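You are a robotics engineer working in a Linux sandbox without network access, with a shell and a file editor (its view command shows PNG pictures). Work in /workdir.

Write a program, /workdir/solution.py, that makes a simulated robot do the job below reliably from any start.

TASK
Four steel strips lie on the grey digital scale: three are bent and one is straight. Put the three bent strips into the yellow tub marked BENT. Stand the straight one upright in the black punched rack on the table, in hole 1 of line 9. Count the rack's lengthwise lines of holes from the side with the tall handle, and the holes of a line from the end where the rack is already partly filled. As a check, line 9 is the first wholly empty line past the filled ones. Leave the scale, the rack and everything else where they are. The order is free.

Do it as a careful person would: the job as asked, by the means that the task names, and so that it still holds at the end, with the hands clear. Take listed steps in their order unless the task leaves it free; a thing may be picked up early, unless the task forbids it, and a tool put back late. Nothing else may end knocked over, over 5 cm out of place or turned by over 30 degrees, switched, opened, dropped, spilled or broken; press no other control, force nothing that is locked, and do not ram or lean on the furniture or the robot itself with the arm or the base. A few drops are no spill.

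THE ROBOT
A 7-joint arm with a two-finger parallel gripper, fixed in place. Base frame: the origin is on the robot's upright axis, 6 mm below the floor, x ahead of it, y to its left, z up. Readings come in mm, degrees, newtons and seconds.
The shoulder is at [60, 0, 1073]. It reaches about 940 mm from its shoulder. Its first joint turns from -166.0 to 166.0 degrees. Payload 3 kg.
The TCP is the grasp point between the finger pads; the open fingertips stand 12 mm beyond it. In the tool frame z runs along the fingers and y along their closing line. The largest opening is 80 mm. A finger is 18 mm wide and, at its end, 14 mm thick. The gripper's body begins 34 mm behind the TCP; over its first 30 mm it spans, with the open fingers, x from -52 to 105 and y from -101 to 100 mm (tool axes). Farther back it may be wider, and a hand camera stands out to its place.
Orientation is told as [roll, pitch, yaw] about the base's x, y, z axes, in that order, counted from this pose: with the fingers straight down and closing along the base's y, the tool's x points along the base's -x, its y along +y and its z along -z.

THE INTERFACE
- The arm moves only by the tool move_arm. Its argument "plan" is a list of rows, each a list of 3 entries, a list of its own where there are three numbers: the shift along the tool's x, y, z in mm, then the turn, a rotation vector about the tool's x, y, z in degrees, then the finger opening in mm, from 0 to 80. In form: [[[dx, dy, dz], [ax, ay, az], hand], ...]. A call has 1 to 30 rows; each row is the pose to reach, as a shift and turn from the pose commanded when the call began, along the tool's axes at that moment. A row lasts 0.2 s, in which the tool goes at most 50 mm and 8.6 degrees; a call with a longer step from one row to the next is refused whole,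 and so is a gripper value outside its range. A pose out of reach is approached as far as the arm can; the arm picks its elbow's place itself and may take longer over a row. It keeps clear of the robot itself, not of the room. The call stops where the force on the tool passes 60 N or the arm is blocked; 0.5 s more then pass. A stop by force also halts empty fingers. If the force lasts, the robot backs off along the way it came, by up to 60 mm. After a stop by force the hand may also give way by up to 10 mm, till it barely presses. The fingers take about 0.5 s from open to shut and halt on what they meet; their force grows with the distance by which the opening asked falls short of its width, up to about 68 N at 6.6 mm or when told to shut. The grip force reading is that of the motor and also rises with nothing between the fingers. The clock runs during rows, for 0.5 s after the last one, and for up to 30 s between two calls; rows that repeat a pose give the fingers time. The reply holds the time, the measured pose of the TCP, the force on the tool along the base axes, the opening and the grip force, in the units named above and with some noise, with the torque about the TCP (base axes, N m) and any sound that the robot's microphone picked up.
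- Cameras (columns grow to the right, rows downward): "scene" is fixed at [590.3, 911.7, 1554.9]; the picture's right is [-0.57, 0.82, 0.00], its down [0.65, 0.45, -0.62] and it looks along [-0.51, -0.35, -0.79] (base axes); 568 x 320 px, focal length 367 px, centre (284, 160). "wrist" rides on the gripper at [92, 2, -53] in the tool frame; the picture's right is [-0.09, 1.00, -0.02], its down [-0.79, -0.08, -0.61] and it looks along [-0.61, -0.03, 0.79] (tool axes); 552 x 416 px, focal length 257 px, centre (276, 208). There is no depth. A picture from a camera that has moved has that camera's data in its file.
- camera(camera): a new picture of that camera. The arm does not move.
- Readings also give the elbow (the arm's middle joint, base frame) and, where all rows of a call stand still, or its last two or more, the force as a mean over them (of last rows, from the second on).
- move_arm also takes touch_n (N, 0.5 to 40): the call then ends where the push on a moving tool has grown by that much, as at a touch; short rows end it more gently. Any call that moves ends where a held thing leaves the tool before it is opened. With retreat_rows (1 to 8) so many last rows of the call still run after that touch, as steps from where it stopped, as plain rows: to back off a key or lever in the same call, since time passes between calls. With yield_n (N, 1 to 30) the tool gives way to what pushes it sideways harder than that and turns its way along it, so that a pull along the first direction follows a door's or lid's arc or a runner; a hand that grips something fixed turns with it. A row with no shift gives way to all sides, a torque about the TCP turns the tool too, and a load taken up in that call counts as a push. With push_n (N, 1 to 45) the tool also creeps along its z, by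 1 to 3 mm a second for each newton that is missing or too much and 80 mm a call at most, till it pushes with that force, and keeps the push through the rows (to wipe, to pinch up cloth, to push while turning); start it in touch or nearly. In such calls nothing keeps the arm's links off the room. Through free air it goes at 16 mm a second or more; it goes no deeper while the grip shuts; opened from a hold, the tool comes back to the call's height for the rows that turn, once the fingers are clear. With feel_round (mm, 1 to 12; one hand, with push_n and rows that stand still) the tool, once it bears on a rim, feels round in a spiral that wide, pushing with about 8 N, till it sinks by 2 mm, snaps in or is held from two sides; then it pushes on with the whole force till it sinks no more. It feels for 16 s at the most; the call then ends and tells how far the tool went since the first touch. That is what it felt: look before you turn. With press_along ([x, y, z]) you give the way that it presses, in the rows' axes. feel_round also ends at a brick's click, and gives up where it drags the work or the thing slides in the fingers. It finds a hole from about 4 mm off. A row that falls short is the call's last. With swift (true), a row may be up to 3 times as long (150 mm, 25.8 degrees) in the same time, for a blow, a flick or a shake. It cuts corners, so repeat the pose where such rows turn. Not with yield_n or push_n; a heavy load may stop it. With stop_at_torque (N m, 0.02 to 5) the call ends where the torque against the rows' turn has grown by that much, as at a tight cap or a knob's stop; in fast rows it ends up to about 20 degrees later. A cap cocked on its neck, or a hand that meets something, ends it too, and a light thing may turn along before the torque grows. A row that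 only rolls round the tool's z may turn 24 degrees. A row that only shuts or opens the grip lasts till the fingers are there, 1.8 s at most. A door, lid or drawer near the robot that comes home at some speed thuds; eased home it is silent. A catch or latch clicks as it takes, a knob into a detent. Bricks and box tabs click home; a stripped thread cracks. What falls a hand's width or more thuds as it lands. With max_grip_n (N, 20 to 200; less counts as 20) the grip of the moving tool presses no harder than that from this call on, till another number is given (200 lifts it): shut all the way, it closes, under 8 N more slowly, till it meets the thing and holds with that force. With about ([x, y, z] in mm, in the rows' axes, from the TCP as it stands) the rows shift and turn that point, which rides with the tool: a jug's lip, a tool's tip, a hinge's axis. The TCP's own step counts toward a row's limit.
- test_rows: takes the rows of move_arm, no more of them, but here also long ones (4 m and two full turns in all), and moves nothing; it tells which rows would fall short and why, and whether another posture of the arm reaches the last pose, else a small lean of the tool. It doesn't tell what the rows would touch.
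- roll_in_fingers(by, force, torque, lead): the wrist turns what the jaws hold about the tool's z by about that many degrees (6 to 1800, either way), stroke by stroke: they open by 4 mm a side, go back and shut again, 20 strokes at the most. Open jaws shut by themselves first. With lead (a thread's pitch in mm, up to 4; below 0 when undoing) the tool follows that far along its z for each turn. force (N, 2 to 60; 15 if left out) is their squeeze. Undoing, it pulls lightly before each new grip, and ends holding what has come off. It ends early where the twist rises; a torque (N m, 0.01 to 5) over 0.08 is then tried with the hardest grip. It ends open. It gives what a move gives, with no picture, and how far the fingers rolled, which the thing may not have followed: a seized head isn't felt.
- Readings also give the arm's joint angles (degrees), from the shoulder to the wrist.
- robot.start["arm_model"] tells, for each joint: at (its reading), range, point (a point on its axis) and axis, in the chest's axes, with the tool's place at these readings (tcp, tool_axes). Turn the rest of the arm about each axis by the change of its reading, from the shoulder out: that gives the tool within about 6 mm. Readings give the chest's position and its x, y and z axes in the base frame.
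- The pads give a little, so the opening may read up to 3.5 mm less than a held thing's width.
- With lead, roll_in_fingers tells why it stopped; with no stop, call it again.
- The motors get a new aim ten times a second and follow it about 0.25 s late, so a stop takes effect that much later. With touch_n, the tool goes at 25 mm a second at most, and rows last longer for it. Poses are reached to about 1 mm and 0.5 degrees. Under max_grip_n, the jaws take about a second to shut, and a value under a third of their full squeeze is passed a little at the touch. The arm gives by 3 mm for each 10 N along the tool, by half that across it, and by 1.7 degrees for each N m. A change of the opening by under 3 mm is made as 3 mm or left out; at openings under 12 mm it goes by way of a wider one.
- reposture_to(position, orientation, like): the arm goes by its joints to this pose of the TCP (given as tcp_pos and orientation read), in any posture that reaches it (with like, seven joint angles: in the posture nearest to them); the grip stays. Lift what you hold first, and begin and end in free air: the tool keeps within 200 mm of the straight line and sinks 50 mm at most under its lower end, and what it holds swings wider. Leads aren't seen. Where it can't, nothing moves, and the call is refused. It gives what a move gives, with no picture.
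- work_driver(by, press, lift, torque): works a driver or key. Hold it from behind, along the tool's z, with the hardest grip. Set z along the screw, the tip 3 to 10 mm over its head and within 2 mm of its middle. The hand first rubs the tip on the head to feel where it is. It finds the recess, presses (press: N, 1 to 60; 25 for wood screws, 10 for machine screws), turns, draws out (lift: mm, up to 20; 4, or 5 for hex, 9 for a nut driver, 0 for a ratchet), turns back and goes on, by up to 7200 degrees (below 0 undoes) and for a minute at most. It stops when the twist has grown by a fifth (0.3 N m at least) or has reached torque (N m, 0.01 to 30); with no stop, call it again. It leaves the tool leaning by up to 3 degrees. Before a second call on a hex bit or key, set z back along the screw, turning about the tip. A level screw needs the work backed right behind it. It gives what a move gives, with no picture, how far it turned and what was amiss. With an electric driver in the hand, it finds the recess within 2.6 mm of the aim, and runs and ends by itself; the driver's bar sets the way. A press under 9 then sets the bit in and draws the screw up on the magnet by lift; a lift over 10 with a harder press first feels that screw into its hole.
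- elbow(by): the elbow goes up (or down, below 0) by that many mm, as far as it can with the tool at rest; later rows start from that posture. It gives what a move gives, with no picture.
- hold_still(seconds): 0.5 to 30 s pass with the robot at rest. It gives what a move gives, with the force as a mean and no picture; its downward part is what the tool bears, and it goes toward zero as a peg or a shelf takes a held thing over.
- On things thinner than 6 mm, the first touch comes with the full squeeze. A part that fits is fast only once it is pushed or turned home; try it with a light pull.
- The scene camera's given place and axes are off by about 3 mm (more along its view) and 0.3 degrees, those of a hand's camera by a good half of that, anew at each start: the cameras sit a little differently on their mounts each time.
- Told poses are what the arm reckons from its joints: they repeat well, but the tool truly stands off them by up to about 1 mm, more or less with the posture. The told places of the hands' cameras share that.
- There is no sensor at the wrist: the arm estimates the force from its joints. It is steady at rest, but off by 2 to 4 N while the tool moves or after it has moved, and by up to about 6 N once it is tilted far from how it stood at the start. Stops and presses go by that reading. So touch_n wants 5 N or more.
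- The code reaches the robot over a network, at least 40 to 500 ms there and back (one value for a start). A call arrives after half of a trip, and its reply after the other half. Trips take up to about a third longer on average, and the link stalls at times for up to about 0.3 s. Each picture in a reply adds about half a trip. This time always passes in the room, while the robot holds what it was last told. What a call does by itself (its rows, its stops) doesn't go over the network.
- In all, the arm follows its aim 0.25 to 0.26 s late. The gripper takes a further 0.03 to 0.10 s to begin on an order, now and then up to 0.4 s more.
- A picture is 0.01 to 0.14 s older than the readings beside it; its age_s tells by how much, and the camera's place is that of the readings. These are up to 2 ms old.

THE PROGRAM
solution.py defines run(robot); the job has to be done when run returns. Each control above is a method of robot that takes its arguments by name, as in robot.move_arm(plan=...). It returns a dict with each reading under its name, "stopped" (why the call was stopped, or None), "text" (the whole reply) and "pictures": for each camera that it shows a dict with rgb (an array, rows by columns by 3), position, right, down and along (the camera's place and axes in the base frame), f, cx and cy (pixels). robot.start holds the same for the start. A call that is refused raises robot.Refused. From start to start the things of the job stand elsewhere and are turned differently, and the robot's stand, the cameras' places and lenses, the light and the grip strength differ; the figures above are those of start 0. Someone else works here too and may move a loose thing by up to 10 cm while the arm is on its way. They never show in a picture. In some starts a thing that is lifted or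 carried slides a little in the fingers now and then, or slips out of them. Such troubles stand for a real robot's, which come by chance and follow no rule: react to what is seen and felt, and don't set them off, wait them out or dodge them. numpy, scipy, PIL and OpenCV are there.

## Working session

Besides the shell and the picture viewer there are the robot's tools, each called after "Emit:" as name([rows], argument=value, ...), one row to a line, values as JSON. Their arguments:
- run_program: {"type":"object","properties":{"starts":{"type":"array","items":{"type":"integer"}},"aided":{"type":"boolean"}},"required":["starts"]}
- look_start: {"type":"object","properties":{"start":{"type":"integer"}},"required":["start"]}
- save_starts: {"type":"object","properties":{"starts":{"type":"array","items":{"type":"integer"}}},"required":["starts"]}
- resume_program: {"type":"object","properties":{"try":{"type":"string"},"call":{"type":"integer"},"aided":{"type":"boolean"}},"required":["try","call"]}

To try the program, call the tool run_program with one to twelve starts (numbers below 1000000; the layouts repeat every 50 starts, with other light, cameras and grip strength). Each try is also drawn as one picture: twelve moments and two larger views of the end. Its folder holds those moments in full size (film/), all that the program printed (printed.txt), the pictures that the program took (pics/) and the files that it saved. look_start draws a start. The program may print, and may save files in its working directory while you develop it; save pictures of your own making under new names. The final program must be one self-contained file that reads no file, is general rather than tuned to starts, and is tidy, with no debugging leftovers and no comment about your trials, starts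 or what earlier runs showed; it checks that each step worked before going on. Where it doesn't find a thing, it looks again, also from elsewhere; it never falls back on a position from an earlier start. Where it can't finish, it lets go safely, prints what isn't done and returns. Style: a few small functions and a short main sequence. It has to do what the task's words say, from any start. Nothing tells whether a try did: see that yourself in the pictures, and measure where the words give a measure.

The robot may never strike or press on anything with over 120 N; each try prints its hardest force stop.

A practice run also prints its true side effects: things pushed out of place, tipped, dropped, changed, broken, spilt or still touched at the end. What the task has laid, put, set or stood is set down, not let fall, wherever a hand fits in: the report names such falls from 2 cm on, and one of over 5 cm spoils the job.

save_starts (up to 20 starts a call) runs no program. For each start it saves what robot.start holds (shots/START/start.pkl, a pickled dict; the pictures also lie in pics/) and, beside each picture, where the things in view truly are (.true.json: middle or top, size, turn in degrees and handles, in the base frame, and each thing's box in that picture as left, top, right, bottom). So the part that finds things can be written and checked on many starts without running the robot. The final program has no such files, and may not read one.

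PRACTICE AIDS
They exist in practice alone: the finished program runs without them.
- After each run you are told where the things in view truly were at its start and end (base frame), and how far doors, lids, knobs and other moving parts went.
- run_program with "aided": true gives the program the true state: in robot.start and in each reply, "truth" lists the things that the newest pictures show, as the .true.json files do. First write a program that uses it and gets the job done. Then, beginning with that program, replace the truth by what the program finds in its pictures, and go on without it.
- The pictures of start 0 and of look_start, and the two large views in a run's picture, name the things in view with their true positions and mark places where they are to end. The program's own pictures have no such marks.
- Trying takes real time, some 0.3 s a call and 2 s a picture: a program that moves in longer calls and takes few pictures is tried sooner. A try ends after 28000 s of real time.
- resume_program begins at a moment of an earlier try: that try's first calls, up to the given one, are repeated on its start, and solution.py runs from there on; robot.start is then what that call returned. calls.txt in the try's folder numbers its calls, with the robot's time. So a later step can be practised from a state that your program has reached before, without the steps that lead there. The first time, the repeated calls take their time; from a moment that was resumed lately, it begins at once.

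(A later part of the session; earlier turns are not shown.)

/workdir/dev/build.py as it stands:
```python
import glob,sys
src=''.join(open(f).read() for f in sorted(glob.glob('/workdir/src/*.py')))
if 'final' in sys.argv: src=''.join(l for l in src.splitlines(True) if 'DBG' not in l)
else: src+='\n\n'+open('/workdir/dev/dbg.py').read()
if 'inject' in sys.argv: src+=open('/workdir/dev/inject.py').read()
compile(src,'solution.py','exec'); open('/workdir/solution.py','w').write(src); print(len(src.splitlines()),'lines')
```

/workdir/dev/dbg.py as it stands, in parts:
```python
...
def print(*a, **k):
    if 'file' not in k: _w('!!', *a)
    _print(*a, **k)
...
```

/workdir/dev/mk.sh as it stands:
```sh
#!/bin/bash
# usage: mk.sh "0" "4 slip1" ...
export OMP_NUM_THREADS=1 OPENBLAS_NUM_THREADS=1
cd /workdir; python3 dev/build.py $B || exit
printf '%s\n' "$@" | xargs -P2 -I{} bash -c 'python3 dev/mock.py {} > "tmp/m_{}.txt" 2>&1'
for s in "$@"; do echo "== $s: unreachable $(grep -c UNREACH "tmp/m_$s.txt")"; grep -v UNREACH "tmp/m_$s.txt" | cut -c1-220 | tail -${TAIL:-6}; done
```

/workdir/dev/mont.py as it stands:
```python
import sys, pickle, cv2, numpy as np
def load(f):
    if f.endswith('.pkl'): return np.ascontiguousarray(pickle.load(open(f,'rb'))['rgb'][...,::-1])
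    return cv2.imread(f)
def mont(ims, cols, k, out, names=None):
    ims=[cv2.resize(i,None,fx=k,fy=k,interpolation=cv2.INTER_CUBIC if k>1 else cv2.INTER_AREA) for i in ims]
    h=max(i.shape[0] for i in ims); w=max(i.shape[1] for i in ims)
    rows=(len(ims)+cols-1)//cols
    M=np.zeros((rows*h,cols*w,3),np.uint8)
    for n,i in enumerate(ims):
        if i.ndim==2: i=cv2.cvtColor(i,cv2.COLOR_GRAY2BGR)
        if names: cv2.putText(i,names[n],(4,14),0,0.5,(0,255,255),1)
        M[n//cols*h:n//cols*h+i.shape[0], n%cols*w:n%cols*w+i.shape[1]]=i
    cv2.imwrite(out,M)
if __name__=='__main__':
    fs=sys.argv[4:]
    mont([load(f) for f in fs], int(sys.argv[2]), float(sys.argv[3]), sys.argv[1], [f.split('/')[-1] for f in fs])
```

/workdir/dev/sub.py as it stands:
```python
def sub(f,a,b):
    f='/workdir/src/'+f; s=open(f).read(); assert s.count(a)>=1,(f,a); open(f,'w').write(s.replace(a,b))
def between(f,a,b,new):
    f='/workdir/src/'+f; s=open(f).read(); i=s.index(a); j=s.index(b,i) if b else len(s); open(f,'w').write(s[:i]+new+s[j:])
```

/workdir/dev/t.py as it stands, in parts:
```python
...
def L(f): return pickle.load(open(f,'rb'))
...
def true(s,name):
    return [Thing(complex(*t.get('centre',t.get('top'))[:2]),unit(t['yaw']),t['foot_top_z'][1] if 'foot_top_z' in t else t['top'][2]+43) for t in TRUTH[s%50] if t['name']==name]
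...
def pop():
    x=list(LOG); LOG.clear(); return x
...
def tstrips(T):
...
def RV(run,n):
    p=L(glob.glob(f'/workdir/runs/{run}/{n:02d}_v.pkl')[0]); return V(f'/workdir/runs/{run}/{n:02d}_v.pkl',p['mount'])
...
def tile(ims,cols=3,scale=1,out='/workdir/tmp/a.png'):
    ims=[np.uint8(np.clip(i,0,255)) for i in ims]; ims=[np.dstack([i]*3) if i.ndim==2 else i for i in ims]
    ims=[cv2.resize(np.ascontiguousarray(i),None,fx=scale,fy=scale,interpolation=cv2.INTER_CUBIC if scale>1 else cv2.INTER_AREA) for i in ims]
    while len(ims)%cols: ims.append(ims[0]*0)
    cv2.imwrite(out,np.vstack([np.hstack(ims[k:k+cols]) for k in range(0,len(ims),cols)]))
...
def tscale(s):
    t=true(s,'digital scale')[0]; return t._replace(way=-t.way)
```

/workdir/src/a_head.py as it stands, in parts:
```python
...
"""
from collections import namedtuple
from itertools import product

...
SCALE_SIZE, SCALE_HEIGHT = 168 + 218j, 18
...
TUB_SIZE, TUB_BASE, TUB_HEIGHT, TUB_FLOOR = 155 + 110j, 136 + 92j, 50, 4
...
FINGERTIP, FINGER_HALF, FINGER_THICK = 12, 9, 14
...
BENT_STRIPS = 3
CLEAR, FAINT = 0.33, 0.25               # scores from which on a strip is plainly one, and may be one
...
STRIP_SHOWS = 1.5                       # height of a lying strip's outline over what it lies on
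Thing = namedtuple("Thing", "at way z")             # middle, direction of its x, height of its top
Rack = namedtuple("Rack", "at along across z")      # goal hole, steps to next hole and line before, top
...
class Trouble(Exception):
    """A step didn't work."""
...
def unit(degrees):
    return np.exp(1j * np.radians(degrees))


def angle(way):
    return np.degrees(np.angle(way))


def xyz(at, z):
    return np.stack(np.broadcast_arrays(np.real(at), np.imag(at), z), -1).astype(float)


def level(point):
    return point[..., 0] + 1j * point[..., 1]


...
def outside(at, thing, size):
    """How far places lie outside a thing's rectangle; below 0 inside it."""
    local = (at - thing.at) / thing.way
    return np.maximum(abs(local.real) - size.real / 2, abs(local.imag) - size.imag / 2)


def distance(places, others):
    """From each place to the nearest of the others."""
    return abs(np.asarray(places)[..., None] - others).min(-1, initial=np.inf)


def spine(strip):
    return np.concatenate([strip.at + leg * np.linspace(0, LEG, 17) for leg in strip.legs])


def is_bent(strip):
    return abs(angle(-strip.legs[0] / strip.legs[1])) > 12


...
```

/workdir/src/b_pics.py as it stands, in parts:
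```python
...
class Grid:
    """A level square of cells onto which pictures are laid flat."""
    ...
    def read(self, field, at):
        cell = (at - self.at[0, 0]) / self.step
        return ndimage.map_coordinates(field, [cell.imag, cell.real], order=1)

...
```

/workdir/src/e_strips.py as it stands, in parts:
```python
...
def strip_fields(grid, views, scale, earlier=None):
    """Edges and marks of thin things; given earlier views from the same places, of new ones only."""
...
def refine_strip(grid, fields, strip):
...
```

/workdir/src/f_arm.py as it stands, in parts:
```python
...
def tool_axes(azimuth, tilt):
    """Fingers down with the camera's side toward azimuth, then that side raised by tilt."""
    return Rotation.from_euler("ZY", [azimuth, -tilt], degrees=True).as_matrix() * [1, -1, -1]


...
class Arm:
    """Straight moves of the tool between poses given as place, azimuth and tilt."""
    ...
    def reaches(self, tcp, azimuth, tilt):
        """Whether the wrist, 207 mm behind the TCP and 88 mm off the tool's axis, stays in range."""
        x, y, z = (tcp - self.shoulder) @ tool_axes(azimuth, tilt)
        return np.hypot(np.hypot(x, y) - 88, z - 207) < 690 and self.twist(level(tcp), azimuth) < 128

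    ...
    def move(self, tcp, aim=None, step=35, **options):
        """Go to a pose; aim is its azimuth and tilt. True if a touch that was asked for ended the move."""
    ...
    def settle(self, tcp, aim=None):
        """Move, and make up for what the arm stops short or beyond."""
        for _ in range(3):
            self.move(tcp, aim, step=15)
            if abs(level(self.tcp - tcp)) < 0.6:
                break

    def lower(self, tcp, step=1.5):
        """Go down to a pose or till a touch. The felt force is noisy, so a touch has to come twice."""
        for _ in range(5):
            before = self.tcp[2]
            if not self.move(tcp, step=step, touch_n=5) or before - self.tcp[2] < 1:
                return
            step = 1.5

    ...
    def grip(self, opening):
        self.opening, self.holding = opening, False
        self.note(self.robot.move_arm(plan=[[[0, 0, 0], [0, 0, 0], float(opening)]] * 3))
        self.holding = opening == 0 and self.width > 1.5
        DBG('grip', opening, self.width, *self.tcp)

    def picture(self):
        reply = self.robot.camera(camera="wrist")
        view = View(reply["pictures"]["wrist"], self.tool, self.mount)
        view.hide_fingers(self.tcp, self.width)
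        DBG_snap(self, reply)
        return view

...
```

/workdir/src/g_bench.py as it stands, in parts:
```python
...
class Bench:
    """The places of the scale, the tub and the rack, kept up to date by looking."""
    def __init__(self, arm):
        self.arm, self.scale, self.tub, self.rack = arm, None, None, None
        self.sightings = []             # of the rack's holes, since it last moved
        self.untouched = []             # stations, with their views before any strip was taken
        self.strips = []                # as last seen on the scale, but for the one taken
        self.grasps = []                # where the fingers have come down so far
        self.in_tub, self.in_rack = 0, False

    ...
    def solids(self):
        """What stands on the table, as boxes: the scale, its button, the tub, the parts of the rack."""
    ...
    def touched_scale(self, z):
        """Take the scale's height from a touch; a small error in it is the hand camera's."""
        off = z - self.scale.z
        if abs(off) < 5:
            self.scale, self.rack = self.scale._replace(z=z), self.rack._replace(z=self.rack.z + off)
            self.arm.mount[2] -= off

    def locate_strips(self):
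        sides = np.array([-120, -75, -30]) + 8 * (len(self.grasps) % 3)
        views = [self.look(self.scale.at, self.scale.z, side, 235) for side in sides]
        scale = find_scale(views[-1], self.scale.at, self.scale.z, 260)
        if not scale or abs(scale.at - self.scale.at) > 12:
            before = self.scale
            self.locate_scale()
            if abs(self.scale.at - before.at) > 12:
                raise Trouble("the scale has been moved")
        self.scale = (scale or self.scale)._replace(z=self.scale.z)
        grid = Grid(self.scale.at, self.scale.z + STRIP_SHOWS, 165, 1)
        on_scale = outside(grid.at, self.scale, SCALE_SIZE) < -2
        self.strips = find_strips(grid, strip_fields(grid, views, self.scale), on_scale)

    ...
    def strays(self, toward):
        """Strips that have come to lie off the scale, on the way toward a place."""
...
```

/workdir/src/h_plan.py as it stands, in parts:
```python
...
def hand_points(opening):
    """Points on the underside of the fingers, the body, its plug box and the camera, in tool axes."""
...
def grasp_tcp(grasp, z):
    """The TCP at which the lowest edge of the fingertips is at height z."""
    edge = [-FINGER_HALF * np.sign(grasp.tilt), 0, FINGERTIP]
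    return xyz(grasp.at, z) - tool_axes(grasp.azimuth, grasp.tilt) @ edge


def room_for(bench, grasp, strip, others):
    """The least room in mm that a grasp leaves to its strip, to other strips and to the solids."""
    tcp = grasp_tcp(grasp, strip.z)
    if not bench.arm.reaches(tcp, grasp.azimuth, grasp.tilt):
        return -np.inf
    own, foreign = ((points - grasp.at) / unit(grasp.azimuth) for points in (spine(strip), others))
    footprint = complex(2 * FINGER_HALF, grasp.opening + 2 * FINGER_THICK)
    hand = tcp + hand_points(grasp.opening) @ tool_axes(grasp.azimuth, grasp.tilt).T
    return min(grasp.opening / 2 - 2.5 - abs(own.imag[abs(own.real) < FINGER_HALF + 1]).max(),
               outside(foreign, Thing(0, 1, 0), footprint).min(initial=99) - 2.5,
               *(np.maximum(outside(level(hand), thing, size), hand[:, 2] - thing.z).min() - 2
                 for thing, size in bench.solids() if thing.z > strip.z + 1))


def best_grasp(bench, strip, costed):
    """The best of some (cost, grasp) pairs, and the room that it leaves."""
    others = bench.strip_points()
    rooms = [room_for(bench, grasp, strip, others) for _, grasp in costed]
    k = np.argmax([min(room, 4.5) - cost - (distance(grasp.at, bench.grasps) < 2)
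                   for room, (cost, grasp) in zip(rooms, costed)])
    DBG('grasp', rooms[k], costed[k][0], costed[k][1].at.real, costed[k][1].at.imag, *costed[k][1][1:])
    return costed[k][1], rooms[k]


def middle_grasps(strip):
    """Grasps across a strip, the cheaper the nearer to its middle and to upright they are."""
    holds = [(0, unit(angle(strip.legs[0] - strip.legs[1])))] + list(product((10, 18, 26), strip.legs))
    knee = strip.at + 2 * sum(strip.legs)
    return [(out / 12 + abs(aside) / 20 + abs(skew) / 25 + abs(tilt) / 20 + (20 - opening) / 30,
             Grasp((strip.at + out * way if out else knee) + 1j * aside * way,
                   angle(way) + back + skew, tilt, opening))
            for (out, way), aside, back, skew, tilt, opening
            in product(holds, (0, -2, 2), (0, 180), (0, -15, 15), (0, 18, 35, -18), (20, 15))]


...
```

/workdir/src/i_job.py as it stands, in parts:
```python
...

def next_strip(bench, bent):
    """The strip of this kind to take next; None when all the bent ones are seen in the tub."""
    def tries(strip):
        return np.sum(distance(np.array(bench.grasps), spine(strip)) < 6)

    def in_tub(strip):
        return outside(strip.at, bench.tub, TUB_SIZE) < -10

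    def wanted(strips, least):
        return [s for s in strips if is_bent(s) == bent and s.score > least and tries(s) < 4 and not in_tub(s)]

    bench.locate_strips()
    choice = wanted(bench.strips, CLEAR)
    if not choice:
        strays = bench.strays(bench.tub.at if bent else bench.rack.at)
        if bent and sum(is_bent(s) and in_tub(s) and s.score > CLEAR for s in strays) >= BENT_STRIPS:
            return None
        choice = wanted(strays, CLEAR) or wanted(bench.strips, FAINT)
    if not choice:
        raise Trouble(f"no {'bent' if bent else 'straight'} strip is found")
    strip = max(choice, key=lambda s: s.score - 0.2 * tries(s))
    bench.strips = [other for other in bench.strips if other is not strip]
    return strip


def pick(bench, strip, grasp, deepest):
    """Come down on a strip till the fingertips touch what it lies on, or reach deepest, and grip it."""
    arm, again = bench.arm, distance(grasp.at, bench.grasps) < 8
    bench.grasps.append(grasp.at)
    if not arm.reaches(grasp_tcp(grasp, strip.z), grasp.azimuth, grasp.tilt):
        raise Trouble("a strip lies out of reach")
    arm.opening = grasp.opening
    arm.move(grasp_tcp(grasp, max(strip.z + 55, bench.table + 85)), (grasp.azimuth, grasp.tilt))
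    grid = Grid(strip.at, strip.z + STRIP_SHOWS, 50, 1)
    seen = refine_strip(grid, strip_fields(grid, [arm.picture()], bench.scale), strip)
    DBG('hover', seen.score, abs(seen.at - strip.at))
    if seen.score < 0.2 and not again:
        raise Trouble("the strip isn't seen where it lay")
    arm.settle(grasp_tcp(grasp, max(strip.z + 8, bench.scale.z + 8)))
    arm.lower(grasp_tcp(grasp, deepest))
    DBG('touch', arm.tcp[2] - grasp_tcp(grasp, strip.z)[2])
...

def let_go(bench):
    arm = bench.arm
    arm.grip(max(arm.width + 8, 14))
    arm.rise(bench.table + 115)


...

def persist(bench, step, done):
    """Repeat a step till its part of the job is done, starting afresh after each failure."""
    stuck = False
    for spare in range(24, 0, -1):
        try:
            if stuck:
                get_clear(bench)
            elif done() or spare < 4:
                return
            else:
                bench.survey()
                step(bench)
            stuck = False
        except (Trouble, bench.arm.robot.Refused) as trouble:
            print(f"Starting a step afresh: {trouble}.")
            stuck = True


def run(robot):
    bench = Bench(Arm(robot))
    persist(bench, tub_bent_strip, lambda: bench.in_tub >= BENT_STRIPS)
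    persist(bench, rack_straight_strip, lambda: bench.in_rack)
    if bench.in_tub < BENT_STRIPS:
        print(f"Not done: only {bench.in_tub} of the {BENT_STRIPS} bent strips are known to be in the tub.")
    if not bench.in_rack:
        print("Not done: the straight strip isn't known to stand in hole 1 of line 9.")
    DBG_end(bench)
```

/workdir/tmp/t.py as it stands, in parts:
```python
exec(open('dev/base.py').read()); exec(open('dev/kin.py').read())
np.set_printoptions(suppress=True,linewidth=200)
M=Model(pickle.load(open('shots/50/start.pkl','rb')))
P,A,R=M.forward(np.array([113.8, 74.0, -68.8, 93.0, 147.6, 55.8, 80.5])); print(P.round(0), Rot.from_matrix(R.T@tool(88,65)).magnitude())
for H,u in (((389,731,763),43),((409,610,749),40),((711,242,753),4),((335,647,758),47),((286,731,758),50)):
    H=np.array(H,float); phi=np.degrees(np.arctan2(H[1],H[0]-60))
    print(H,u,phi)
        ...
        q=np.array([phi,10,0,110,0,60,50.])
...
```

```bash
cd /workdir && for r in 109 147; do echo == $r; grep -v "^go" runs/011_start$r/log.txt | grep -v "adjust\|  rack [0-9]\|  tub [0-9]\|  scale [0-9]" | awk '/touch 17/{n++} n<1' | cut -c1-170 | awk '/^snap/{printf "s%s ",$2;next}{print}' | (head -9; echo ...; tail -14); done
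```

```text
== 109
s0    scale at 153.03 597.31 50.96 766.64
s1    rack at 287.54 732.1 50.02 799.95
s2    rack at 287.28 731.33 49.99 799.08
s3    rack at 286.63 731.1 49.97 799.41
s4    rack at 287.02 730.71 49.97 799.64
s5    tub at -3.6 721.48 43.06 799.64
s6 s7 s8    strips S0.66@191+614j B0.58@199+639j B0.53@201+525j B0.41@109+635j
   grasp 5.05 2.27 224.67 633.41 -16.59 0.0 20.0
s9    hover 0.35 1.76
...
== 147
s0    scale at 177.01 533.45 48.7 768.07
s1    rack at 320.79 684.14 50.22 802.61
s2    rack at 319.3 683.26 50.18 801.04
s3    rack at 318.55 683.8 50.15 801.92
s4    rack at 318.67 683.96 50.14 801.14
s5    tub at -2.1 672.93 123.55 801.14
s6 s7 s8    strips S0.88@136+500j B0.59@158+457j B0.62@167+611j B0.53@223+540j
   grasp 4.87 0.0 168.27 610.96 -81.48 0.0 20.0
s9    hover 0.55 0.24
...
```

```bash
cd /workdir && for r in 109 147; do echo == $r; grep -v "^go" runs/011_start$r/log.txt | grep -v "adjust\|  rack [0-9]\|  tub [0-9]\|  scale [0-9]" | awk '/touch 17/{n++} n<1' | cut -c1-170 | awk '/^snap/{printf "s%s ",$2;next}{print}' | tail -11; done
```

```text
== 109
   grip 0.0 7.8 110.0 636.7 781.5
!! inject 1 12 of 35
!! Starting a step afresh: the strip slipped out of the fingers.
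   grip 14.0 14.0 54.8 668.0 821.4
s20 s21 s22    strips S0.66@192+615j
s23 s24 s25    strips B0.33@49+675j S0.34@194+770j
   strips
   strips B0.52@-22+703j S0.37@-16+724j
   strips B0.23@55+670j
   grasp -7.47 4.78 35.95 652.0 80.09 35.0 15.0
s26    hover 0.39 0.43
== 147
   grip 0.0 6.1 157.1 456.7 782.7
!! inject 1 -2 of 33
!! Starting a step afresh: the strip slipped out of the fingers.
   grip 14.0 14.1 86.6 596.0 825.1
s24 s25 s26    strips S0.86@136+500j B0.32@86+592j
s27 s28 s29    strips B0.48@81+616j S0.29@85+602j
   strips
   strips B0.74@17+648j
   strips B0.32@73+611j
   grasp -10.08 3.03 98.27 634.88 28.56 0.0 15.0
s30    hover 0.76 1.53
```

```bash
cd /workdir && cp -r src tmp/src_v1 && python3 - <<'E'
exec(open('dev/sub.py').read())
between('g_bench.py','        for z, allowed in ((self.table, (scale > 0)','            grid = Grid(near, z + STRIP_SHOWS','''        for z, allowed in ((self.scale.z, scale < 3), (self.table + 10, abs(scale - 15) < 15),
                           (self.table, (scale > 0) & (tub > -8) & (rack > 0)),
                           (self.rack.z, rack < 0), (self.table + TUB_FLOOR, tub < -12)):
''')
E
cat > tmp/q.py <<'E'
exec(open('/workdir/dev/t.py').read())
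for run,s,new in (('011_start109',109,(23,24,25)),('011_start147',147,(27,28,29))):
    views=[RV(run,n) for n in new]; m=views[0].mount
    old=[RV(run,n) for n in range(9)]
    for o in old: o.mount=m
    earlier=[min(old,key=lambda o:np.linalg.norm(o.eye-v.eye)) for v in views]
    b=Bench(None); b.scale=tscale(s); t=true(s,'reject tub')[0]
    ls=open(f'/workdir/runs/{run}/log.txt').read().splitlines()
    x,y,a,z=map(float,[l for l in ls if 'rack at' in l][3].split()[2:6]); 
    T=tstrips(L(f'/workdir/runs/{run}/{new[0]}_v.pkl')['truth']); print([(np.round(q.at),q.z) for q in T])
    z=max(q.z for q in T); b.scale=b.scale._replace(z=z); b.tub=t._replace(z=z+32); b.rack=Rack(complex(x,y),unit(a)*12.8,unit(a+90)*9.7,z+32)
    b.look_again=lambda *a:(views,earlier)
    st=b.strays(b.tub.at); print(pop()); print(outside(np.array([q.at for q in T]),b.scale,SCALE_SIZE))
    ims=globals().get('ims',[])+[v.rgb[...,::-1] for v in views]
tile(ims,3,1)
E
python3 tmp/q.py
```

```text
[(np.complex128(192+616j), 769.0), (np.complex128(-0+708j), 755.0), (np.complex128(48+677j), 751.0), (np.complex128(-22+701j), 755.0)]
[['strips'], ['strips', 'B0.24@57+671j'], ['strips', 'B0.34@49+675j', 'S0.34@201+768j'], ['strips'], ['strips', 'B0.51@-22+703j', 'S0.37@-16+724j']]
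[-44.06141109  79.3144188   21.67224877  91.61781624]
[(np.complex128(135+500j), 770.0), (np.complex128(89+593j), 770.0), (np.complex128(80+616j), 752.0), (np.complex128(18+648j), 756.0)]
[['strips'], ['strips', 'B0.36@81+611j'], ['strips', 'B0.48@81+616j', 'S0.28@86+601j'], ['strips'], ['strips', 'B0.76@17+649j']]
[-32.85222269  -4.52379974  16.8803152   85.38129848]
```

View /workdir/tmp/a.png

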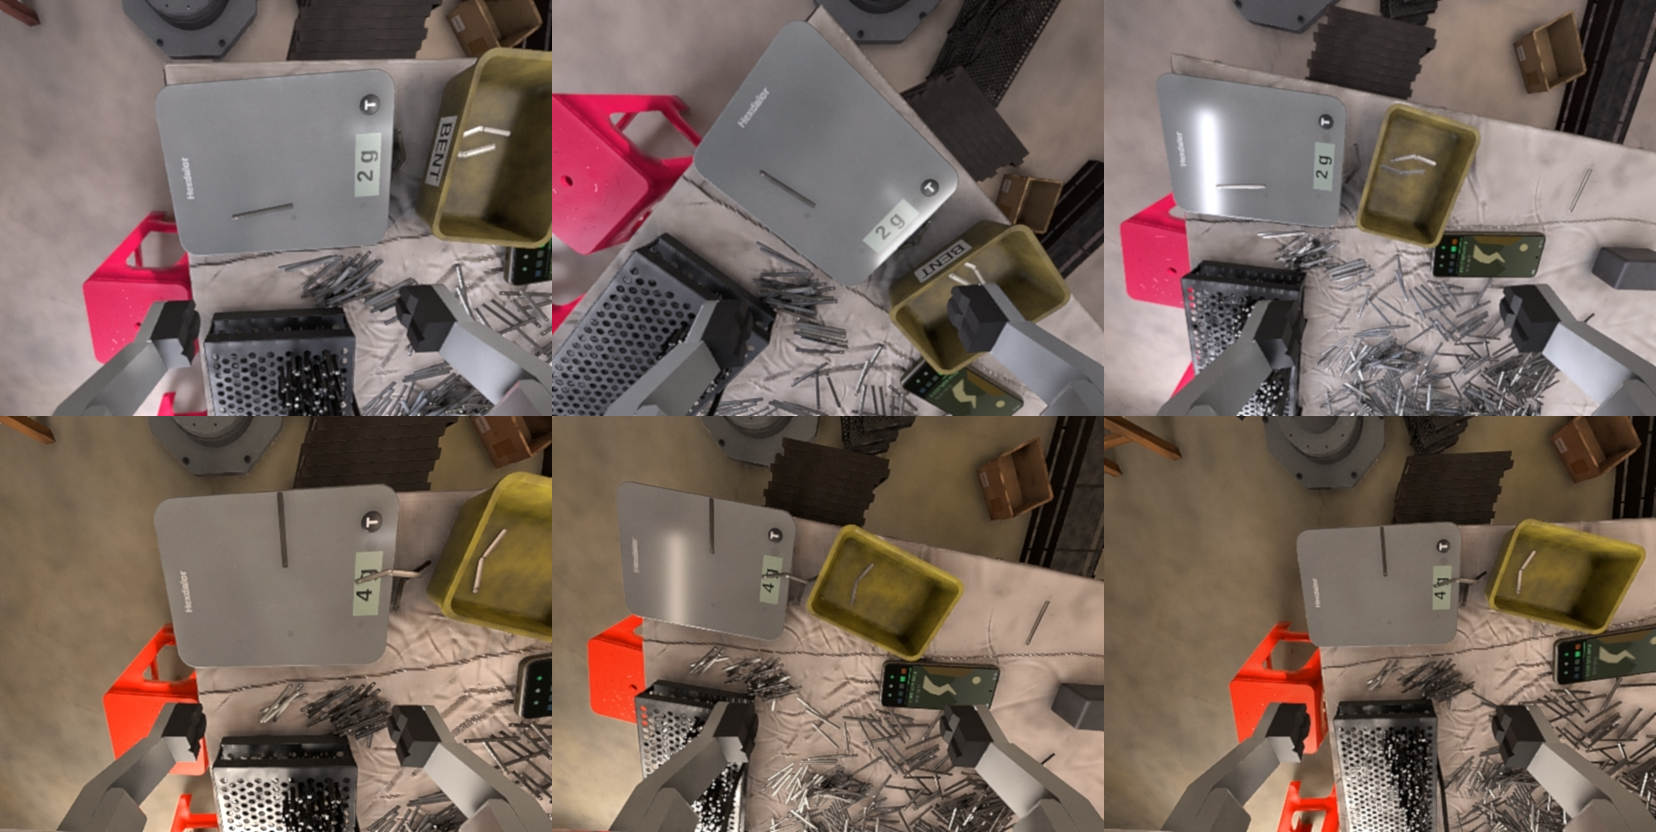

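```bash
cd /workdir && cp tmp/src_v1/g_bench.py src/ && python3 - <<'E'
exec(open('dev/sub.py').read())
between('h_plan.py','def room_for','def best_grasp','''def room_for(bench, grasp, strip, others):
    """The least room in mm that a grasp leaves; -inf if it is out of reach or a solid is in the way."""
    tcp = grasp_tcp(grasp, strip.z)
    if not bench.arm.reaches(tcp, grasp.azimuth, grasp.tilt):
        return -np.inf
    hand = tcp + hand_points(grasp.opening) @ tool_axes(grasp.azimuth, grasp.tilt).T
    to_solids = min(np.maximum(outside(level(hand), thing, size), hand[:, 2] - thing.z).min() - 2
                    for thing, size in bench.solids() if thing.z > strip.z + 1)
    if to_solids < -1:
        return -np.inf
    own, foreign = ((points - grasp.at) / unit(grasp.azimuth) for points in (spine(strip), others))
    footprint = complex(2 * FINGER_HALF, grasp.opening + 2 * FINGER_THICK)
    return min(grasp.opening / 2 - 2.5 - abs(own.imag[abs(own.real) < FINGER_HALF + 1]).max(),
               outside(foreign, Thing(0, 1, 0), footprint).min(initial=99) - 2.5, to_solids)


''')
sub('h_plan.py','(0, 18, 35, -18)','(0, 18, -18)')
between('i_job.py','def next_strip','def let_go','''def next_strip(bench, bent):
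    """The strip of this kind to take next; None when all the bent ones are seen in the tub."""
    def tries(strip):
        return np.sum(distance(np.array(bench.grasps), spine(strip)) < 6)

    def in_tub(strip):
        return outside(strip.at, bench.tub, TUB_SIZE) < -10

    def wanted(strips, least, most_tries):
        return [s for s in strips
                if is_bent(s) == bent and s.score > least and tries(s) < most_tries and not in_tub(s)]

    bench.locate_strips()
    choice = wanted(bench.strips, CLEAR, 8)
    if not choice:
        strays = bench.strays(bench.tub.at if bent else bench.rack.at)
        if bent and sum(is_bent(s) and in_tub(s) and s.score > CLEAR for s in strays) >= BENT_STRIPS:
            return None
        choice = wanted(bench.strips, FAINT, 2) or wanted(strays, CLEAR, 2)
    if not choice:
        raise Trouble(f"no {'bent' if bent else 'straight'} strip is found that can be taken")
    strip = max(choice, key=lambda s: s.score - 0.2 * tries(s))
    bench.strips = [other for other in bench.strips if other is not strip]
    return strip


def hover(bench, strip, grasp):
    """Stop above a strip with the fingers ready, and see that it still lies there."""
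    arm = bench.arm
    arm.opening = grasp.opening
    arm.move(grasp_tcp(grasp, max(strip.z + 55, bench.table + 85)), (grasp.azimuth, grasp.tilt))
    grid = Grid(strip.at, strip.z + STRIP_SHOWS, 50, 1)
    seen = refine_strip(grid, strip_fields(grid, [arm.picture()], bench.scale), strip)
    DBG('hover', seen.score, abs(seen.at - strip.at))
    return seen.score > 0.2


def pick(bench, strip, grasp, deepest):
    """Come down on a strip till the fingertips touch what it lies on, or reach deepest, and grip it."""
    arm, on_scale = bench.arm, abs(strip.z - bench.scale.z) < 0.1
    found_before = distance(grasp.at, bench.grasps) < 8
    bench.grasps.append(grasp.at)
    if not (hover(bench, strip, grasp) or found_before):
        raise Trouble("the strip isn't seen where it lay")
    arm.settle(grasp_tcp(grasp, (strip.z if on_scale else bench.rack.z) + 8))
    arm.lower(grasp_tcp(grasp, deepest))
    DBG('touch', arm.tcp[2] - grasp_tcp(grasp, strip.z)[2])
    if arm.tcp[2] > grasp_tcp(grasp, strip.z + 7)[2]:
        raise Trouble("something is in the fingers' way")
    if strip.z < bench.scale.z - 1:     # pressed on the table, the fingers would ride up on a flat strip
        arm.move(arm.tcp + [0, 0, 1])
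    arm.grip(0)
    if not arm.holding:
        raise Trouble("the fingers shut on nothing")
    arm.load, arm.load_tilt = (xyz(spine(strip).mean(), strip.z + 1) - arm.tcp) @ arm.tool, grasp.tilt
    if on_scale and grasp.tilt == 0:
        bench.touched_scale(arm.tcp[2] - FINGERTIP)


def pick_by_middle(bench, strip):
    grasp, room = best_grasp(bench, strip, middle_grasps(strip))
    if room == -np.inf:
        bench.grasps.append(strip.at)
        raise Trouble("the fingers can't get at a strip")
    pick(bench, strip, grasp, bench.table - 4)


''')
between('i_job.py','def persist','def run(','''def persist(bench, step, done):
    """Repeat a step till its part of the job is done; after a failure get clear and start afresh."""
    failures = Counter()

    def works(action):
        try:
            action(bench)
            return True
        except (Trouble, bench.arm.robot.Refused) as trouble:
            print(f"A step didn't work: {trouble}.")
            failures[str(trouble)] += 1

    while not done() and max(failures.values(), default=0) < 5 and len(bench.grasps) < 25:
        if not (works(Bench.survey) and works(step)) and not any(works(get_clear) for _ in range(3)):
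            return


''')
sub('a_head.py','from collections import namedtuple','from collections import Counter, namedtuple')
sub('g_bench.py','''        sides = np.array([-120, -75, -30]) + 8 * (len(self.grasps) % 3)
''','''        sides = np.array([-120, -75, -30]) + next(self.side_shifts)
''')
sub('g_bench.py','''        self.grasps = []                # where the fingers have come down so far
''','''        self.grasps = []                # where grasps have been tried so far
        self.side_shifts = cycle((0, 8, 16, 0, 24, 40))     # so that a new look comes from elsewhere
''')
sub('a_head.py','from itertools import product','from itertools import cycle, product')
E
grep -h "touch" runs/0{09,10}*/log.txt | grep -v '^go\|!!' | awk '{print $2}' | sort -n | tr '\n' ' '; cat dev/mock.py | head -80
```

```text
-2.95 -1.27 -1.03 -0.75 -0.4 -0.4 -0.4 -0.35 -0.3 -0.3 -0.25 -0.25 -0.25 -0.2 -0.2 -0.15 -0.15 -0.1 -0.1 -0.1 -0.1 -0.1 -0.07 -0.05 0.0 0.0 0.0 0.05 0.1 0.1 0.1 0.2 0.2 0.2 0.25 0.25 0.27 0.3 0.3 0.4 1.05 1.13 1.47 1.53 1.78 3.1 17.91 18.0 18.01 18.01 import sys, os, json, pickle, importlib.util, numpy as np, cv2
cv2.setNumThreads(1)
from scipy.spatial.transform import Rotation as Rot
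start=int(sys.argv[1]); EV=sys.argv[2:]; d=f'/workdir/tmp/mock{start}'; os.makedirs(d,exist_ok=True); os.chdir(d); os.system('rm -f *.pkl')
sp=importlib.util.spec_from_file_location('s','/workdir/solution.py'); S=importlib.util.module_from_spec(sp); sp.loader.exec_module(S)
exec(open('/workdir/dev/kin.py').read())
unit,xyz,level,angle,Thing=S.unit,S.xyz,S.level,S.angle,S.Thing
class Robot:
    class Refused(Exception): pass
    def __init__(s):
        s.start=pickle.load(open(f'/workdir/shots/{start}/start.pkl','rb')); T=json.load(open(f'/workdir/shots/{start%50}/pics/000_scene.true.json'))['things']
        g=lambda n:[t for t in T if t['name']==n]
        th=lambda t:Thing(complex(*t['centre'][:2]),unit(t['yaw']),t['foot_top_z'][1])
        s.scale=th(g('digital scale')[0]); s.scale=s.scale._replace(way=-s.scale.way); s.tub=th(g('reject tub')[0]); s.table=s.scale.z-18
        h=g('next free hole in row nine'); s.H=Thing(complex(*h[0]['top'][:2]),unit(h[0]['yaw']),s.table+50) if h else Thing(s.scale.at+185*s.scale.way,s.scale.way,s.table+50)
        s.strips=[]
        for b in g('bent strip')+g('fallen strip'):
            c=complex(*b['centre'][:2]); w=unit(b['yaw']); half=np.degrees(np.arcsin((b['size'][1]-5)/32)); k=c-(b['size'][1]/2-2.5)*1j*w
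            s.strips.append(xyz(np.array([k+32*w*unit(half),k,k-32*w*unit(-half)]),s.scale.z+1))
        s.p=np.array(s.start['tcp_pos']); s.R=np.diag([-1.,1,-1]); s.w=80; s.held=None; s.t=0; s.rows=0; s.n=0
        c=s.start['pictures']['wrist']; s.cam={k:(c[k]-(s.p if k=='position' else 0))@s.R for k in('position','right','down','along')}
        s.M=Model(s.start); s.q=np.array(s.start['joint angles'])
    def reply(s,stopped=None):
        return dict(tcp_pos=s.p.round(1).tolist(),orientation=Rot.from_matrix(s.R*[-1,1,-1]).as_euler('xyz',degrees=True).round(1).tolist(),gripper_width=s.w,stopped=stopped,wrist_force=[0,0,0],clock=round(s.t,1),**{'joint angles':s.q.tolist()})
    def ground(s,at):
        l=(at-s.H.at)/s.H.way
        if abs(l)<2: return s.H.z-43
        if l.real>-20 and -68<l.imag<92: return s.H.z
        return s.scale.z if S.outside(at,s.scale,170+220j)<0 else s.table+4*(S.outside(at,s.tub,150+105j)<0)
    def drop(s):
        P=s.strips[s.held]; s.held=None; c=level(P[1]); z=s.ground(c)
        if abs(c-s.H.at)<3: P[:,2]+=z-P[:,2].min()
        elif np.ptp(P[:,2])>30: P[:]=xyz(c+np.array([-32,0,32])*s.H.way*1j,z+1)
        else: P[:,2]=z+1
    def move_arm(s,plan,touch_n=None):
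        assert len(plan)<=30; json.dumps(plan); p0,R0=s.p.copy(),s.R.copy(); stop=None
        for sh,tu,hand in plan:
            p=p0+R0@sh; R=R0@Rot.from_rotvec(tu,degrees=True).as_matrix(); s.t+=.2
            if np.linalg.norm(p-s.p)>50 or np.degrees(Rot.from_matrix(R.T@s.R).magnitude())>8.6: raise s.Refused('step')
            pts=[p+R@[x,y,12] for x in(-9,9) for y in(-s.w/2-5,s.w/2+5)]+([] if s.held is None else list(p+s.local@R.T))
            pen=max(s.ground(level(x))-x[2] for x in pts)
            if pen>0.2:
                if not touch_n: print('COLLISION',pen,p)
                p[2]+=pen; stop='touch'
            s.p,s.R=p,R; q=s.M.solve(p,R,s.q)
            if q is None: print('UNREACHABLE',p,s.q.round())
            else: s.q=q
            if s.held is not None:
                s.strips[s.held]=p+s.local@R.T; s.rows+=1
                if hand>0: s.drop(); s.w=hand
                elif f'slip{s.n}' in EV and S.outside(level(s.strips[s.held][1]),s.scale,170+220j)>8: s.drop(); s.w=0; stop='the held thing left the tool'
            elif hand==0 and s.w>0:
                for k,P in enumerate(s.strips):
                    l=(np.r_[np.linspace(P[0],P[1],30),np.linspace(P[1],P[2],30)]-p)@R; m=(abs(l[:,0])<9)&(abs(l[:,1])<s.w/2)&(abs(l[:,2])<12.5)
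                    if m.any(): s.held=k; s.local=(P-p)@R-[0,l[m,1].mean(),0]; s.n+=1; s.local[:,1]*=k<3
                s.w=0 if s.held is None else 3.7
            else: s.w=hand
            if stop: break
        if 'tub' in EV and s.n==2: EV.remove('tub'); s.tub=s.tub._replace(at=s.tub.at+80j*s.scale.way)
        if 'rack' in EV and s.n==4: EV.remove('rack'); s.H=s.H._replace(at=s.H.at+50j*s.H.way)
        if 'scale' in EV and s.n==1 and s.held is None:
            EV.remove('scale'); dd=-50*s.scale.way
            for P in s.strips: P+=xyz(dd,0)*(P[1,2]>s.scale.z)
            s.scale=s.scale._replace(at=s.scale.at+dd)
        s.t+=.8; return s.reply(stop)
    def camera(s,camera):
        pic=dict(s.start['pictures']['wrist']); pic.update({k:s.R@v+(s.p if k=='position' else 0) for k,v in s.cam.items()})
        v=S.View(pic); im=np.full((416,552,3),(190,180,175),np.uint8)
        def poly(P,c):
            if ((P-pic['position'])@pic['along']).min()>12: cv2.fillConvexPoly(im,cv2.convexHull(np.int32(v.pixels(P)*16)),c,cv2.LINE_AA,4)
        rect=lambda t,at,size,r,z:xyz(t.at+t.way*(at+S.outline(size,r,3)[0]),z)
        def strips(lo,hi):
            for P in s.strips:
                if lo<=P[:,2].max()<hi:
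                    for a,b in((P[0],P[1]),(P[1],P[2])):
                        Q=np.r_[[a+xyz(2*unit(x),0) for x in range(0,360,45)],[b+xyz(2*unit(x),0) for x in range(0,360,45)]]
                        if abs(level(a)-s.H.at)<4: Q[:,2]=np.maximum(Q[:,2],s.H.z)
                        poly(Q,(85,80,75))
        poly(np.r_[rect(s.tub,0,155+110j,16,s.tub.z),rect(s.tub,0,136+92j,12,s.table)],(150,115,40)); strips(0,s.scale.z)
        poly(rect(s.scale,0,168+218j,18,s.scale.z),(125,122,122)); poly(rect(s.scale,86j,60+24j,1,s.scale.z),(160,170,150))
```

```bash
cd /workdir && grep -n "touch 1[78]" runs/0{09,10}*/log.txt | grep -v '!!' | cut -c1-100; f=$(grep -l "  touch 1[78]" runs/0{09,10}*/log.txt | head -1); grep -B12 -A3 "  touch 1[78]" $f | head -34 | cut -c1-190
```

```text
runs/009_start59/log.txt:146:   touch 18.01
runs/009_start59/log.txt:228:   touch 17.91
runs/009_start59/log.txt:284:   touch 18.01
runs/009_start59/log.txt:313:   touch 18.0
go [13.5, 708.7, 1011.9, 242.8, 8.0] 5  err [-0.1, 0.5, -0.5] F [-0.5, 0.7, 0.0] w 80.0 q [80, 39, 18, 71, -7, 78, 35] t 151.0 
snap 28 175
   strips B0.40@203+675j S0.34@156+807j S0.32@64+679j S0.33@112+520j S0.30@179+745j S0.28@198+702j S0.25@137+728j S0.26@195+722j
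   strips
   strips B0.67@-29+714j B0.54@-8+726j
   strips S0.45@201+673j B0.36@73+680j S0.26@191+699j B0.26@120+511j S0.24@131+726j B0.24@73+549j
   grasp -11.21 2.6 197.42 683.28 297.25 -18.0 15.0
go [195.2, 687.6, 850.5, 297.2, -18.0] 9  err [0.1, 0.1, 0.0] F [-0.6, 0.0, 0.5] w 14.5 q [51, 42, 28, 103, -12, 26, -36] t 166.0 
snap 29 196
   hover 0.4 0.91
go [195.2, 687.6, 791.5, 297.2, -18.0] 4  err [-0.3, 0.3, -0.3] F [0.0, 0.2, 0.5] w 14.5 q [54, 49, 25, 100, -14, 22, -36] t 168.0 
go [195.2, 687.6, 761.5, 297.2, -18.0] 20 T err [0.1, -0.1, 22.0] F [0.4, 0.5, 0.3] w 14.5 q [54, 50, 24, 100, -14, 22, -35] t 170.0 stopped in row 7: the force on the tool changed by as muc
   touch 18.01
   grip 0.0 0.0 195.3 687.6 783.6
!! Starting a step afresh: the fingers shut on nothing.
   grip 14.0 13.9 195.3 687.6 783.6
--
go [13.5, 708.7, 1011.9, 242.8, 8.0] 5  err [-0.5, -1.2, 0.5] F [-0.6, 1.6, -1.0] w 80.0 q [97, 37, -6, 72, 8, 78, 27] t 277.0 
snap 48 319
   strips S0.37@155+841j B0.40@203+675j S0.37@198+701j S0.33@156+808j S0.31@-29+842j S0.33@113+520j B0.31@188+741j S0.31@54+667j
   strips
   strips B0.67@-29+714j B0.53@-9+727j B0.22@23+691j
   strips S0.37@204+671j S0.36@68+676j S0.33@194+698j B0.28@109+520j B0.23@143+722j
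   grasp -10.93 2.6 197.43 683.46 296.88 -18.0 15.0
go [195.2, 687.8, 850.5, 296.9, -18.0] 9  err [1.8, 0.2, 1.2] F [-1.4, 1.5, 0.6] w 15.0 q [69, 38, 10, 102, 12, 27, -52] t 292.2 
snap 49 342
   hover 0.46 2.01
go [195.2, 687.8, 791.5, 296.9, -18.0] 5  err [-0.4, -0.1, -0.5] F [-0.4, 1.7, 0.0] w 15.0 q [70, 45, 9, 100, 14, 22, -54] t 294.4 
go [195.2, 687.8, 761.5, 296.9, -18.0] 20 T err [-0.2, -0.2, 21.9] F [-0.5, 0.9, -0.4] w 15.0 q [70, 46, 9, 100, 14, 21, -54] t 296.5 stopped in row 8: the force on the tool changed by as mu
   touch 17.91
   grip 0.0 0.0 195.1 687.7 783.4
!! Starting a step afresh: the fingers shut on nothing.
   grip 14.0 13.9 195.1 687.7 783.4
--
```

```bash
cd /workdir && grep -n '!!\|grip 0\|depth' runs/009_start59/log.txt | cut -c1-110 | head -24; grep -n "  strips" runs/009_start59/log.txt | head -4 | cut -c1-150; TAIL=4 dev/mk.sh 0 "4 slip4" "27 rack" "47 scale" "18 tub" "9 slip1"
```

```text
45:   grip 0.0 3.8 225.1 634.0 781.5
55:!! Starting a step afresh: the hand doesn't get down into the tub.
77:   grip 0.0 6.8 200.9 526.1 781.7
107:   grip 0.0 8.2 108.9 638.6 781.3
147:   grip 0.0 0.0 195.3 687.6 783.6
148:!! Starting a step afresh: the fingers shut on nothing.
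174:!! Starting a step afresh: the strip isn't seen where it lay.
202:!! Starting a step afresh: the arm falls short of a pose.
229:   grip 0.0 0.0 195.1 687.7 783.4
230:!! Starting a step afresh: the fingers shut on nothing.
258:!! Starting a step afresh: the arm falls short of a pose.
285:   grip 0.0 0.0 195.7 687.2 783.4
286:!! Starting a step afresh: the fingers shut on nothing.
314:   grip 0.0 0.0 226.0 663.5 781.3
315:!! Starting a step afresh: the fingers shut on nothing.
343:   grip 0.0 3.8 160.3 609.0 781.7
373:   grip 0.0 3.8 212.5 602.6 783.8
388:   depth 0.0 0.0 -0.84
393:   depth -3.0 0.0 41.14
406:!! end 3 True (286.7+731.5j) 800.4 touch -0.07|touch 0.3|touch -0.4|touch 18.01|touch 17.91|touch 18.01|to
37:   strips S0.61@191+615j B0.57@199+639j B0.52@201+526j B0.39@108+637j
69:   strips B0.50@201+527j S0.48@191+616j B0.39@108+637j B0.32@161+610j
99:   strips S0.47@191+617j B0.42@108+637j B0.28@169+617j
129:   strips S0.43@191+617j B0.32@169+616j
1060 lines
== 0: unreachable 0
end 3 True (389.1+731.1j) 805.8 touch 0.05|touch 0.0|touch 0.0|touch 0.05|depth 0.0 0.0 41.88 21
0 t 182 tub [True, True, True, False] hole 0.1
== 4 slip4: unreachable 0
A step didn't work: no straight strip is found that can be taken.
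Not done: the straight strip isn't known to stand in hole 1 of line 9.
end 3 False (409+610j) 792.0 touch 0.1|touch 0.0|touch 0.0|touch 0.05 147
4 t 304 tub [True, True, True, False] hole 91.9
== 27 rack: unreachable 0
A step didn't work: the rack isn't seen where it stood.
end 3 True (707.6+291.8j) 796.0 touch 0.08|touch 0.0|touch 0.0|touch 0.05|touch -0.01|depth 0.0 0.0 42.79 26
27 t 226 tub [True, True, True, False] hole 0.1
== 47 scale: unreachable 0
A step didn't work: the scale has been moved.
end 3 True (318.1+684.1j) 801.8 touch -0.04|touch 0.0|touch 0.0|touch 0.05|depth 0.0 0.0 40.61 24
47 t 201 tub [True, True, True, False] hole 0.1
== 18 tub: unreachable 14
end 3 True (346.2+738.1j) 801.9 touch 0.09|touch 0.0|touch 0.0|touch 0.05|depth 0.0 0.0 43.43 25
18 t 183 tub [False, True, True, False] hole 0.1
== 9 slip1: unreachable 0
A step didn't work: the strip slipped out of the fingers.
COLLISION 16.99999720595497 [ 53.14371386 671.7175676  766.19675467]
end 3 True (286+731.1j) 800.9 touch -0.09|touch 0.0|touch 0.0|touch 0.01|touch 0.05|depth 0.0 0.0 43.57 43
9 t 219 tub [True, True, True, False] hole 0.0
```

```bash
cd /workdir && grep UNREACH "tmp/m_18 tub.txt" | cut -c1-140 | awk 'NR%3==1'; grep -n "tub at\|^go" tmp/mock18/log.txt | cut -c1-130 | sed -n 33,52p; grep -n -A9 "grasp" tmp/mock9/log.txt | sed -n 34,44p | cut -c1-150
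```

```text
UNREACHABLE [ 14.508362   807.00178887 806.27272727] [ 93.  78.  -0.  30.   0.  72. -44.]
UNREACHABLE [ 14.508362   807.00178887 794.54545455] [ 93.  78.  -0.  30.   0.  72. -44.]
UNREACHABLE [ 14.508362   807.00178887 782.81818182] [ 93.  78.  -0.  30.   0.  72. -44.]
UNREACHABLE [ 14.508362   807.00178887 775.        ] [ 93.  78.  -0.  30.   0.  72. -44.]
UNREACHABLE [ 14.508362   807.00178887 775.        ] [ 93.  78.  -0.  30.   0.  72. -44.]
82:go [61.8, 741.3, 862.0, 317.9, -0.0] 3  err [0.0, 0.0, 0.0] F [0, 0, 0] w 3.7 q [90, 48, 0, 76, 0, 55, -48] t 69.2 
83:go [84.0, 707.8, 1013.6, 238.8, 12.0] 11  err [0.0, -0.0, -0.0] F [0, 0, 0] w 3.7 q [87, 41, 0, 66, 6, 85, 26] t 72.4 
86:   tub at 0.18 791.85 46.9 802.0
87:go [-3.0, 788.2, 818.0, 317.9, 0.0] 11  err [0.1, 0.1, 0.0] F [0, 0, 0] w 3.7 q [94, 67, 1, 50, -1, 63, -43] t 75.6 
90:   tub at 0.3 791.81 47.0 802.0
91:go [-3.0, 788.3, 818.0, 317.0, 0.0] 1  err [-0.0, 0.0, 0.0] F [0, 0, 0] w 3.7 q [94, 66, 0, 50, 0, 63, -42] t 76.8 
92:go [-3.0, 788.3, 775.0, 317.0, 0.0] 11 T err [0.0, 0.0, 0.0] F [0, 0, 0] w 3.7 q [95, 72, 0, 47, 0, 62, -42] t 80.0 
94:go [-3.0, 788.3, 867.0, 317.0, -0.0] 5  err [0.0, 0.0, 0.0] F [0, 0, 0] w 14.0 q [95, 62, 0, 51, 0, 67, -42] t 83.4 
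97:   tub at 0.46 791.86 47.08 802.0
98:go [237.0, 621.9, 935.9, 197.9, 16.0] 17  err [0.1, 0.1, 0.1] F [0, 0, 0] w 80.0 q [71, 31, 0, 94, 14, 66, 46] t 87.8 
100:go [225.5, 644.4, 935.9, 242.9, 16.0] 7  err [-0.1, -0.0, -0.0] F [0, 0, 0] w 80.0 q [74, 38, 0, 81, 3, 77, 11] t 90.2 
102:go [201.4, 652.2, 935.9, 287.9, 16.0] 7  err [-0.0, -0.0, -0.0] F [0, 0, 0] w 80.0 q [80, 37, 0, 82, -8, 75, -25] t 92.6 
107:go [220.2, 638.7, 849.0, 238.9, 0.0] 7  err [0.0, 0.0, 0.0] F [0, 0, 0] w 20.0 q [77, 35, -1, 102, 1, 43, 17] t 95.0 
110:go [220.2, 638.7, 790.0, 238.9, 0.0] 4  err [0.0, -0.1, 0.0] F [0, 0, 0] w 20.0 q [76, 42, 0, 101, 0, 37, 17] t 96.8 
111:go [220.2, 638.7, 760.0, 238.9, 0.0] 21 T err [0.0, -0.1, 22.0] F [0, 0, 0] w 20.0 q [76, 43, 0, 101, 0, 37, 17] t 98.8 touch
112:go [220.2, 638.7, 760.0, 238.9, 0.0] 15 T err [0.0, -0.1, 22.0] F [0, 0, 0] w 20.0 q [76, 43, 0, 101, 0, 37, 17] t 99.8 touch
115:go [220.2, 638.6, 826.0, 238.9, -0.0] 3  err [0.0, 0.0, 0.0] F [0, 0, 0] w 3.7 q [76, 38, 0, 102, 0, 40, 17] t 102.8 
116:go [148.5, 662.0, 826.0, 319.7, 0.0] 11  err [0.0, 0.1, 0.0] F [0, 0, 0] w 3.7 q [82, 39, 1, 99, -1, 42, -57] t 106.0 
117:go [-1.6, 789.4, 818.0, 319.7, 0.0] 8  err [-0.1, -0.2, 0.0] F [0, 0, 0] w 3.7 q [94, 67, 0, 49, 0, 64, -45] t 108.6 
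120:   tub at 0.35 791.82 47.0 802.0
131:   grasp -0.47 2.4 56.86 668.66 -39.67 -18.0 20.0
132-go [53.1, 671.8, 850.2, 320.3, -18.0] 13  err [-0.0, -0.1, -0.1] F [0, 0, 0] w 20.0 q [89, 34, 1, 107, 28, 30, -74] t 127.0 
133-snap 28 37
134-   hover 0.74 0.73
135-go [53.1, 671.8, 823.2, 320.3, -18.0] 2  err [0.1, -0.1, 0.0] F [0, 0, 0] w 20.0 q [89, 38, 1, 106, 29, 28, -76] t 128.4 
136-go [53.2, 671.7, 790.7, 320.3, -18.0] 22 T err [-0.1, 0.1, -0.0] F [0, 0, 0] w 20.0 q [90, 42, 0, 105, 32, 26, -79] t 133.8 
137-go [53.1, 671.8, 761.2, 320.3, -18.0] 20 T err [0.1, -0.1, 4.0] F [0, 0, 0] w 20.0 q [90, 45, 0, 103, 34, 24, -81] t 138.2 touch
138-go [53.1, 671.8, 761.2, 320.3, -18.0] 3 T err [-0.0, -0.1, 4.0] F [0, 0, 0] w 20.0 q [90, 45, 0, 103, 34, 24, -81] t 139.2 touch
139-   touch 0.01
140-go [53.1, 671.7, 766.2, 320.3, -18.0] 1  err [0.0, 0.0, 0.0] F [0, 0, 0] w 20.0 q [90, 45, 0, 103, 34, 24, -81] t 140.4 
--
```

```bash
cd /workdir && cat > tmp/q.py <<'E'
exec(open('/workdir/dev/t.py').read())
exec(open('/workdir/dev/kin.py').read())
class R: pass
for s in (0,4,9,18,27,37,40,47):
    r=R(); r.start=L(f'/workdir/shots/{s}/start.pkl'); a=Arm(r); t=true(s,'reject tub')[0]; sc=tscale(s)
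    def m(at,z):
        x,y,z=(xyz(at,z)-a.shoulder)@tool_axes(0,0); return round(np.hypot(np.hypot(x,y)-88,z-207))
    print(s,a.shoulder.round(),np.round(t.at),round(abs(t.at)),t.z,'tub in scale frame',np.round((t.at-sc.at)/sc.way),round(angle(t.way/sc.way)),'reach',[m(t.at+k*t.way,t.z-27) for k in(-24,0,24)],'scale',round(abs(sc.at)),round(angle(sc.way/sc.at)))
E
python3 tmp/q.py; grep -h "^go" runs/010_start150/log.txt | grep " T " | cut -c1-150 | sed -n 2,6p
```

```text
0 [  60.   -0. 1073.] (51+777j) 779 806.0 tub in scale frame (-6+252j) 88 reach [678, 695, 712] scale 659 -20
4 [  60.    0. 1073.] (64+666j) 669 792.0 tub in scale frame (5+248j) -103 reach [606, 587, 568] scale 553 -16
9 [  60.   -0. 1073.] (-4+722j) 722 801.0 tub in scale frame (-1+200j) -8 reach [629, 644, 658] scale 616 -25
18 [  60.   -0. 1073.] (65+745j) 748 802.0 tub in scale frame (20+187j) -7 reach [646, 663, 681] scale 652 -18
27 [  60.    0. 1073.] (469+504j) 688 796.0 tub in scale frame (14+241j) 80 reach [553, 569, 586] scale 587 -11
37 [  60.    0. 1073.] (112+713j) 722 804.0 tub in scale frame (14+196j) -13 reach [620, 633, 647] scale 608 -24
40 [  60.    0. 1073.] (45+659j) 661 801.0 tub in scale frame (4+197j) -10 reach [566, 579, 592] scale 548 -26
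47 [  60.   -0. 1073.] (-2+674j) 674 802.0 tub in scale frame (-10+226j) 75 reach [575, 596, 617] scale 561 -23
go [66.6, 762.2, 779.5, 225.8, 0.0] 11 T err [0.7, 0.3, 0.4] F [0.0, 0.2, 1.6] w 7.0 q [104, 65, -23, 64, 25, 56, 33] t 59.6 
go [171.3, 600.5, 764.5, 357.8, 0.0] 21 T err [0.6, -0.1, 22.0] F [-1.5, 1.3, 1.4] w 20.2 q [83, 36, -3, 112, 4, 31, -101] t 84.7 stopped in row 8: th
go [49.5, 779.2, 779.5, 225.8, 0.0] 11 T err [-0.7, 0.3, 0.3] F [1.3, 0.0, 0.5] w 8.4 q [103, 69, -22, 55, 24, 60, 36] t 99.8 
go [325.4, 611.7, 764.5, 305.8, 0.0] 21 T err [0.6, 0.3, 22.3] F [1.6, 1.4, 2.5] w 20.4 q [78, 44, -12, 98, 13, 39, -67] t 122.2 stopped in row 9: the
go [32.1, 794.3, 779.8, 225.7, 0.0] 11 T err [0.6, -0.6, 0.1] F [0.5, -0.3, 1.5] w 6.2 q [100, 74, -18, 44, 19, 64, 41] t 137.2 
```

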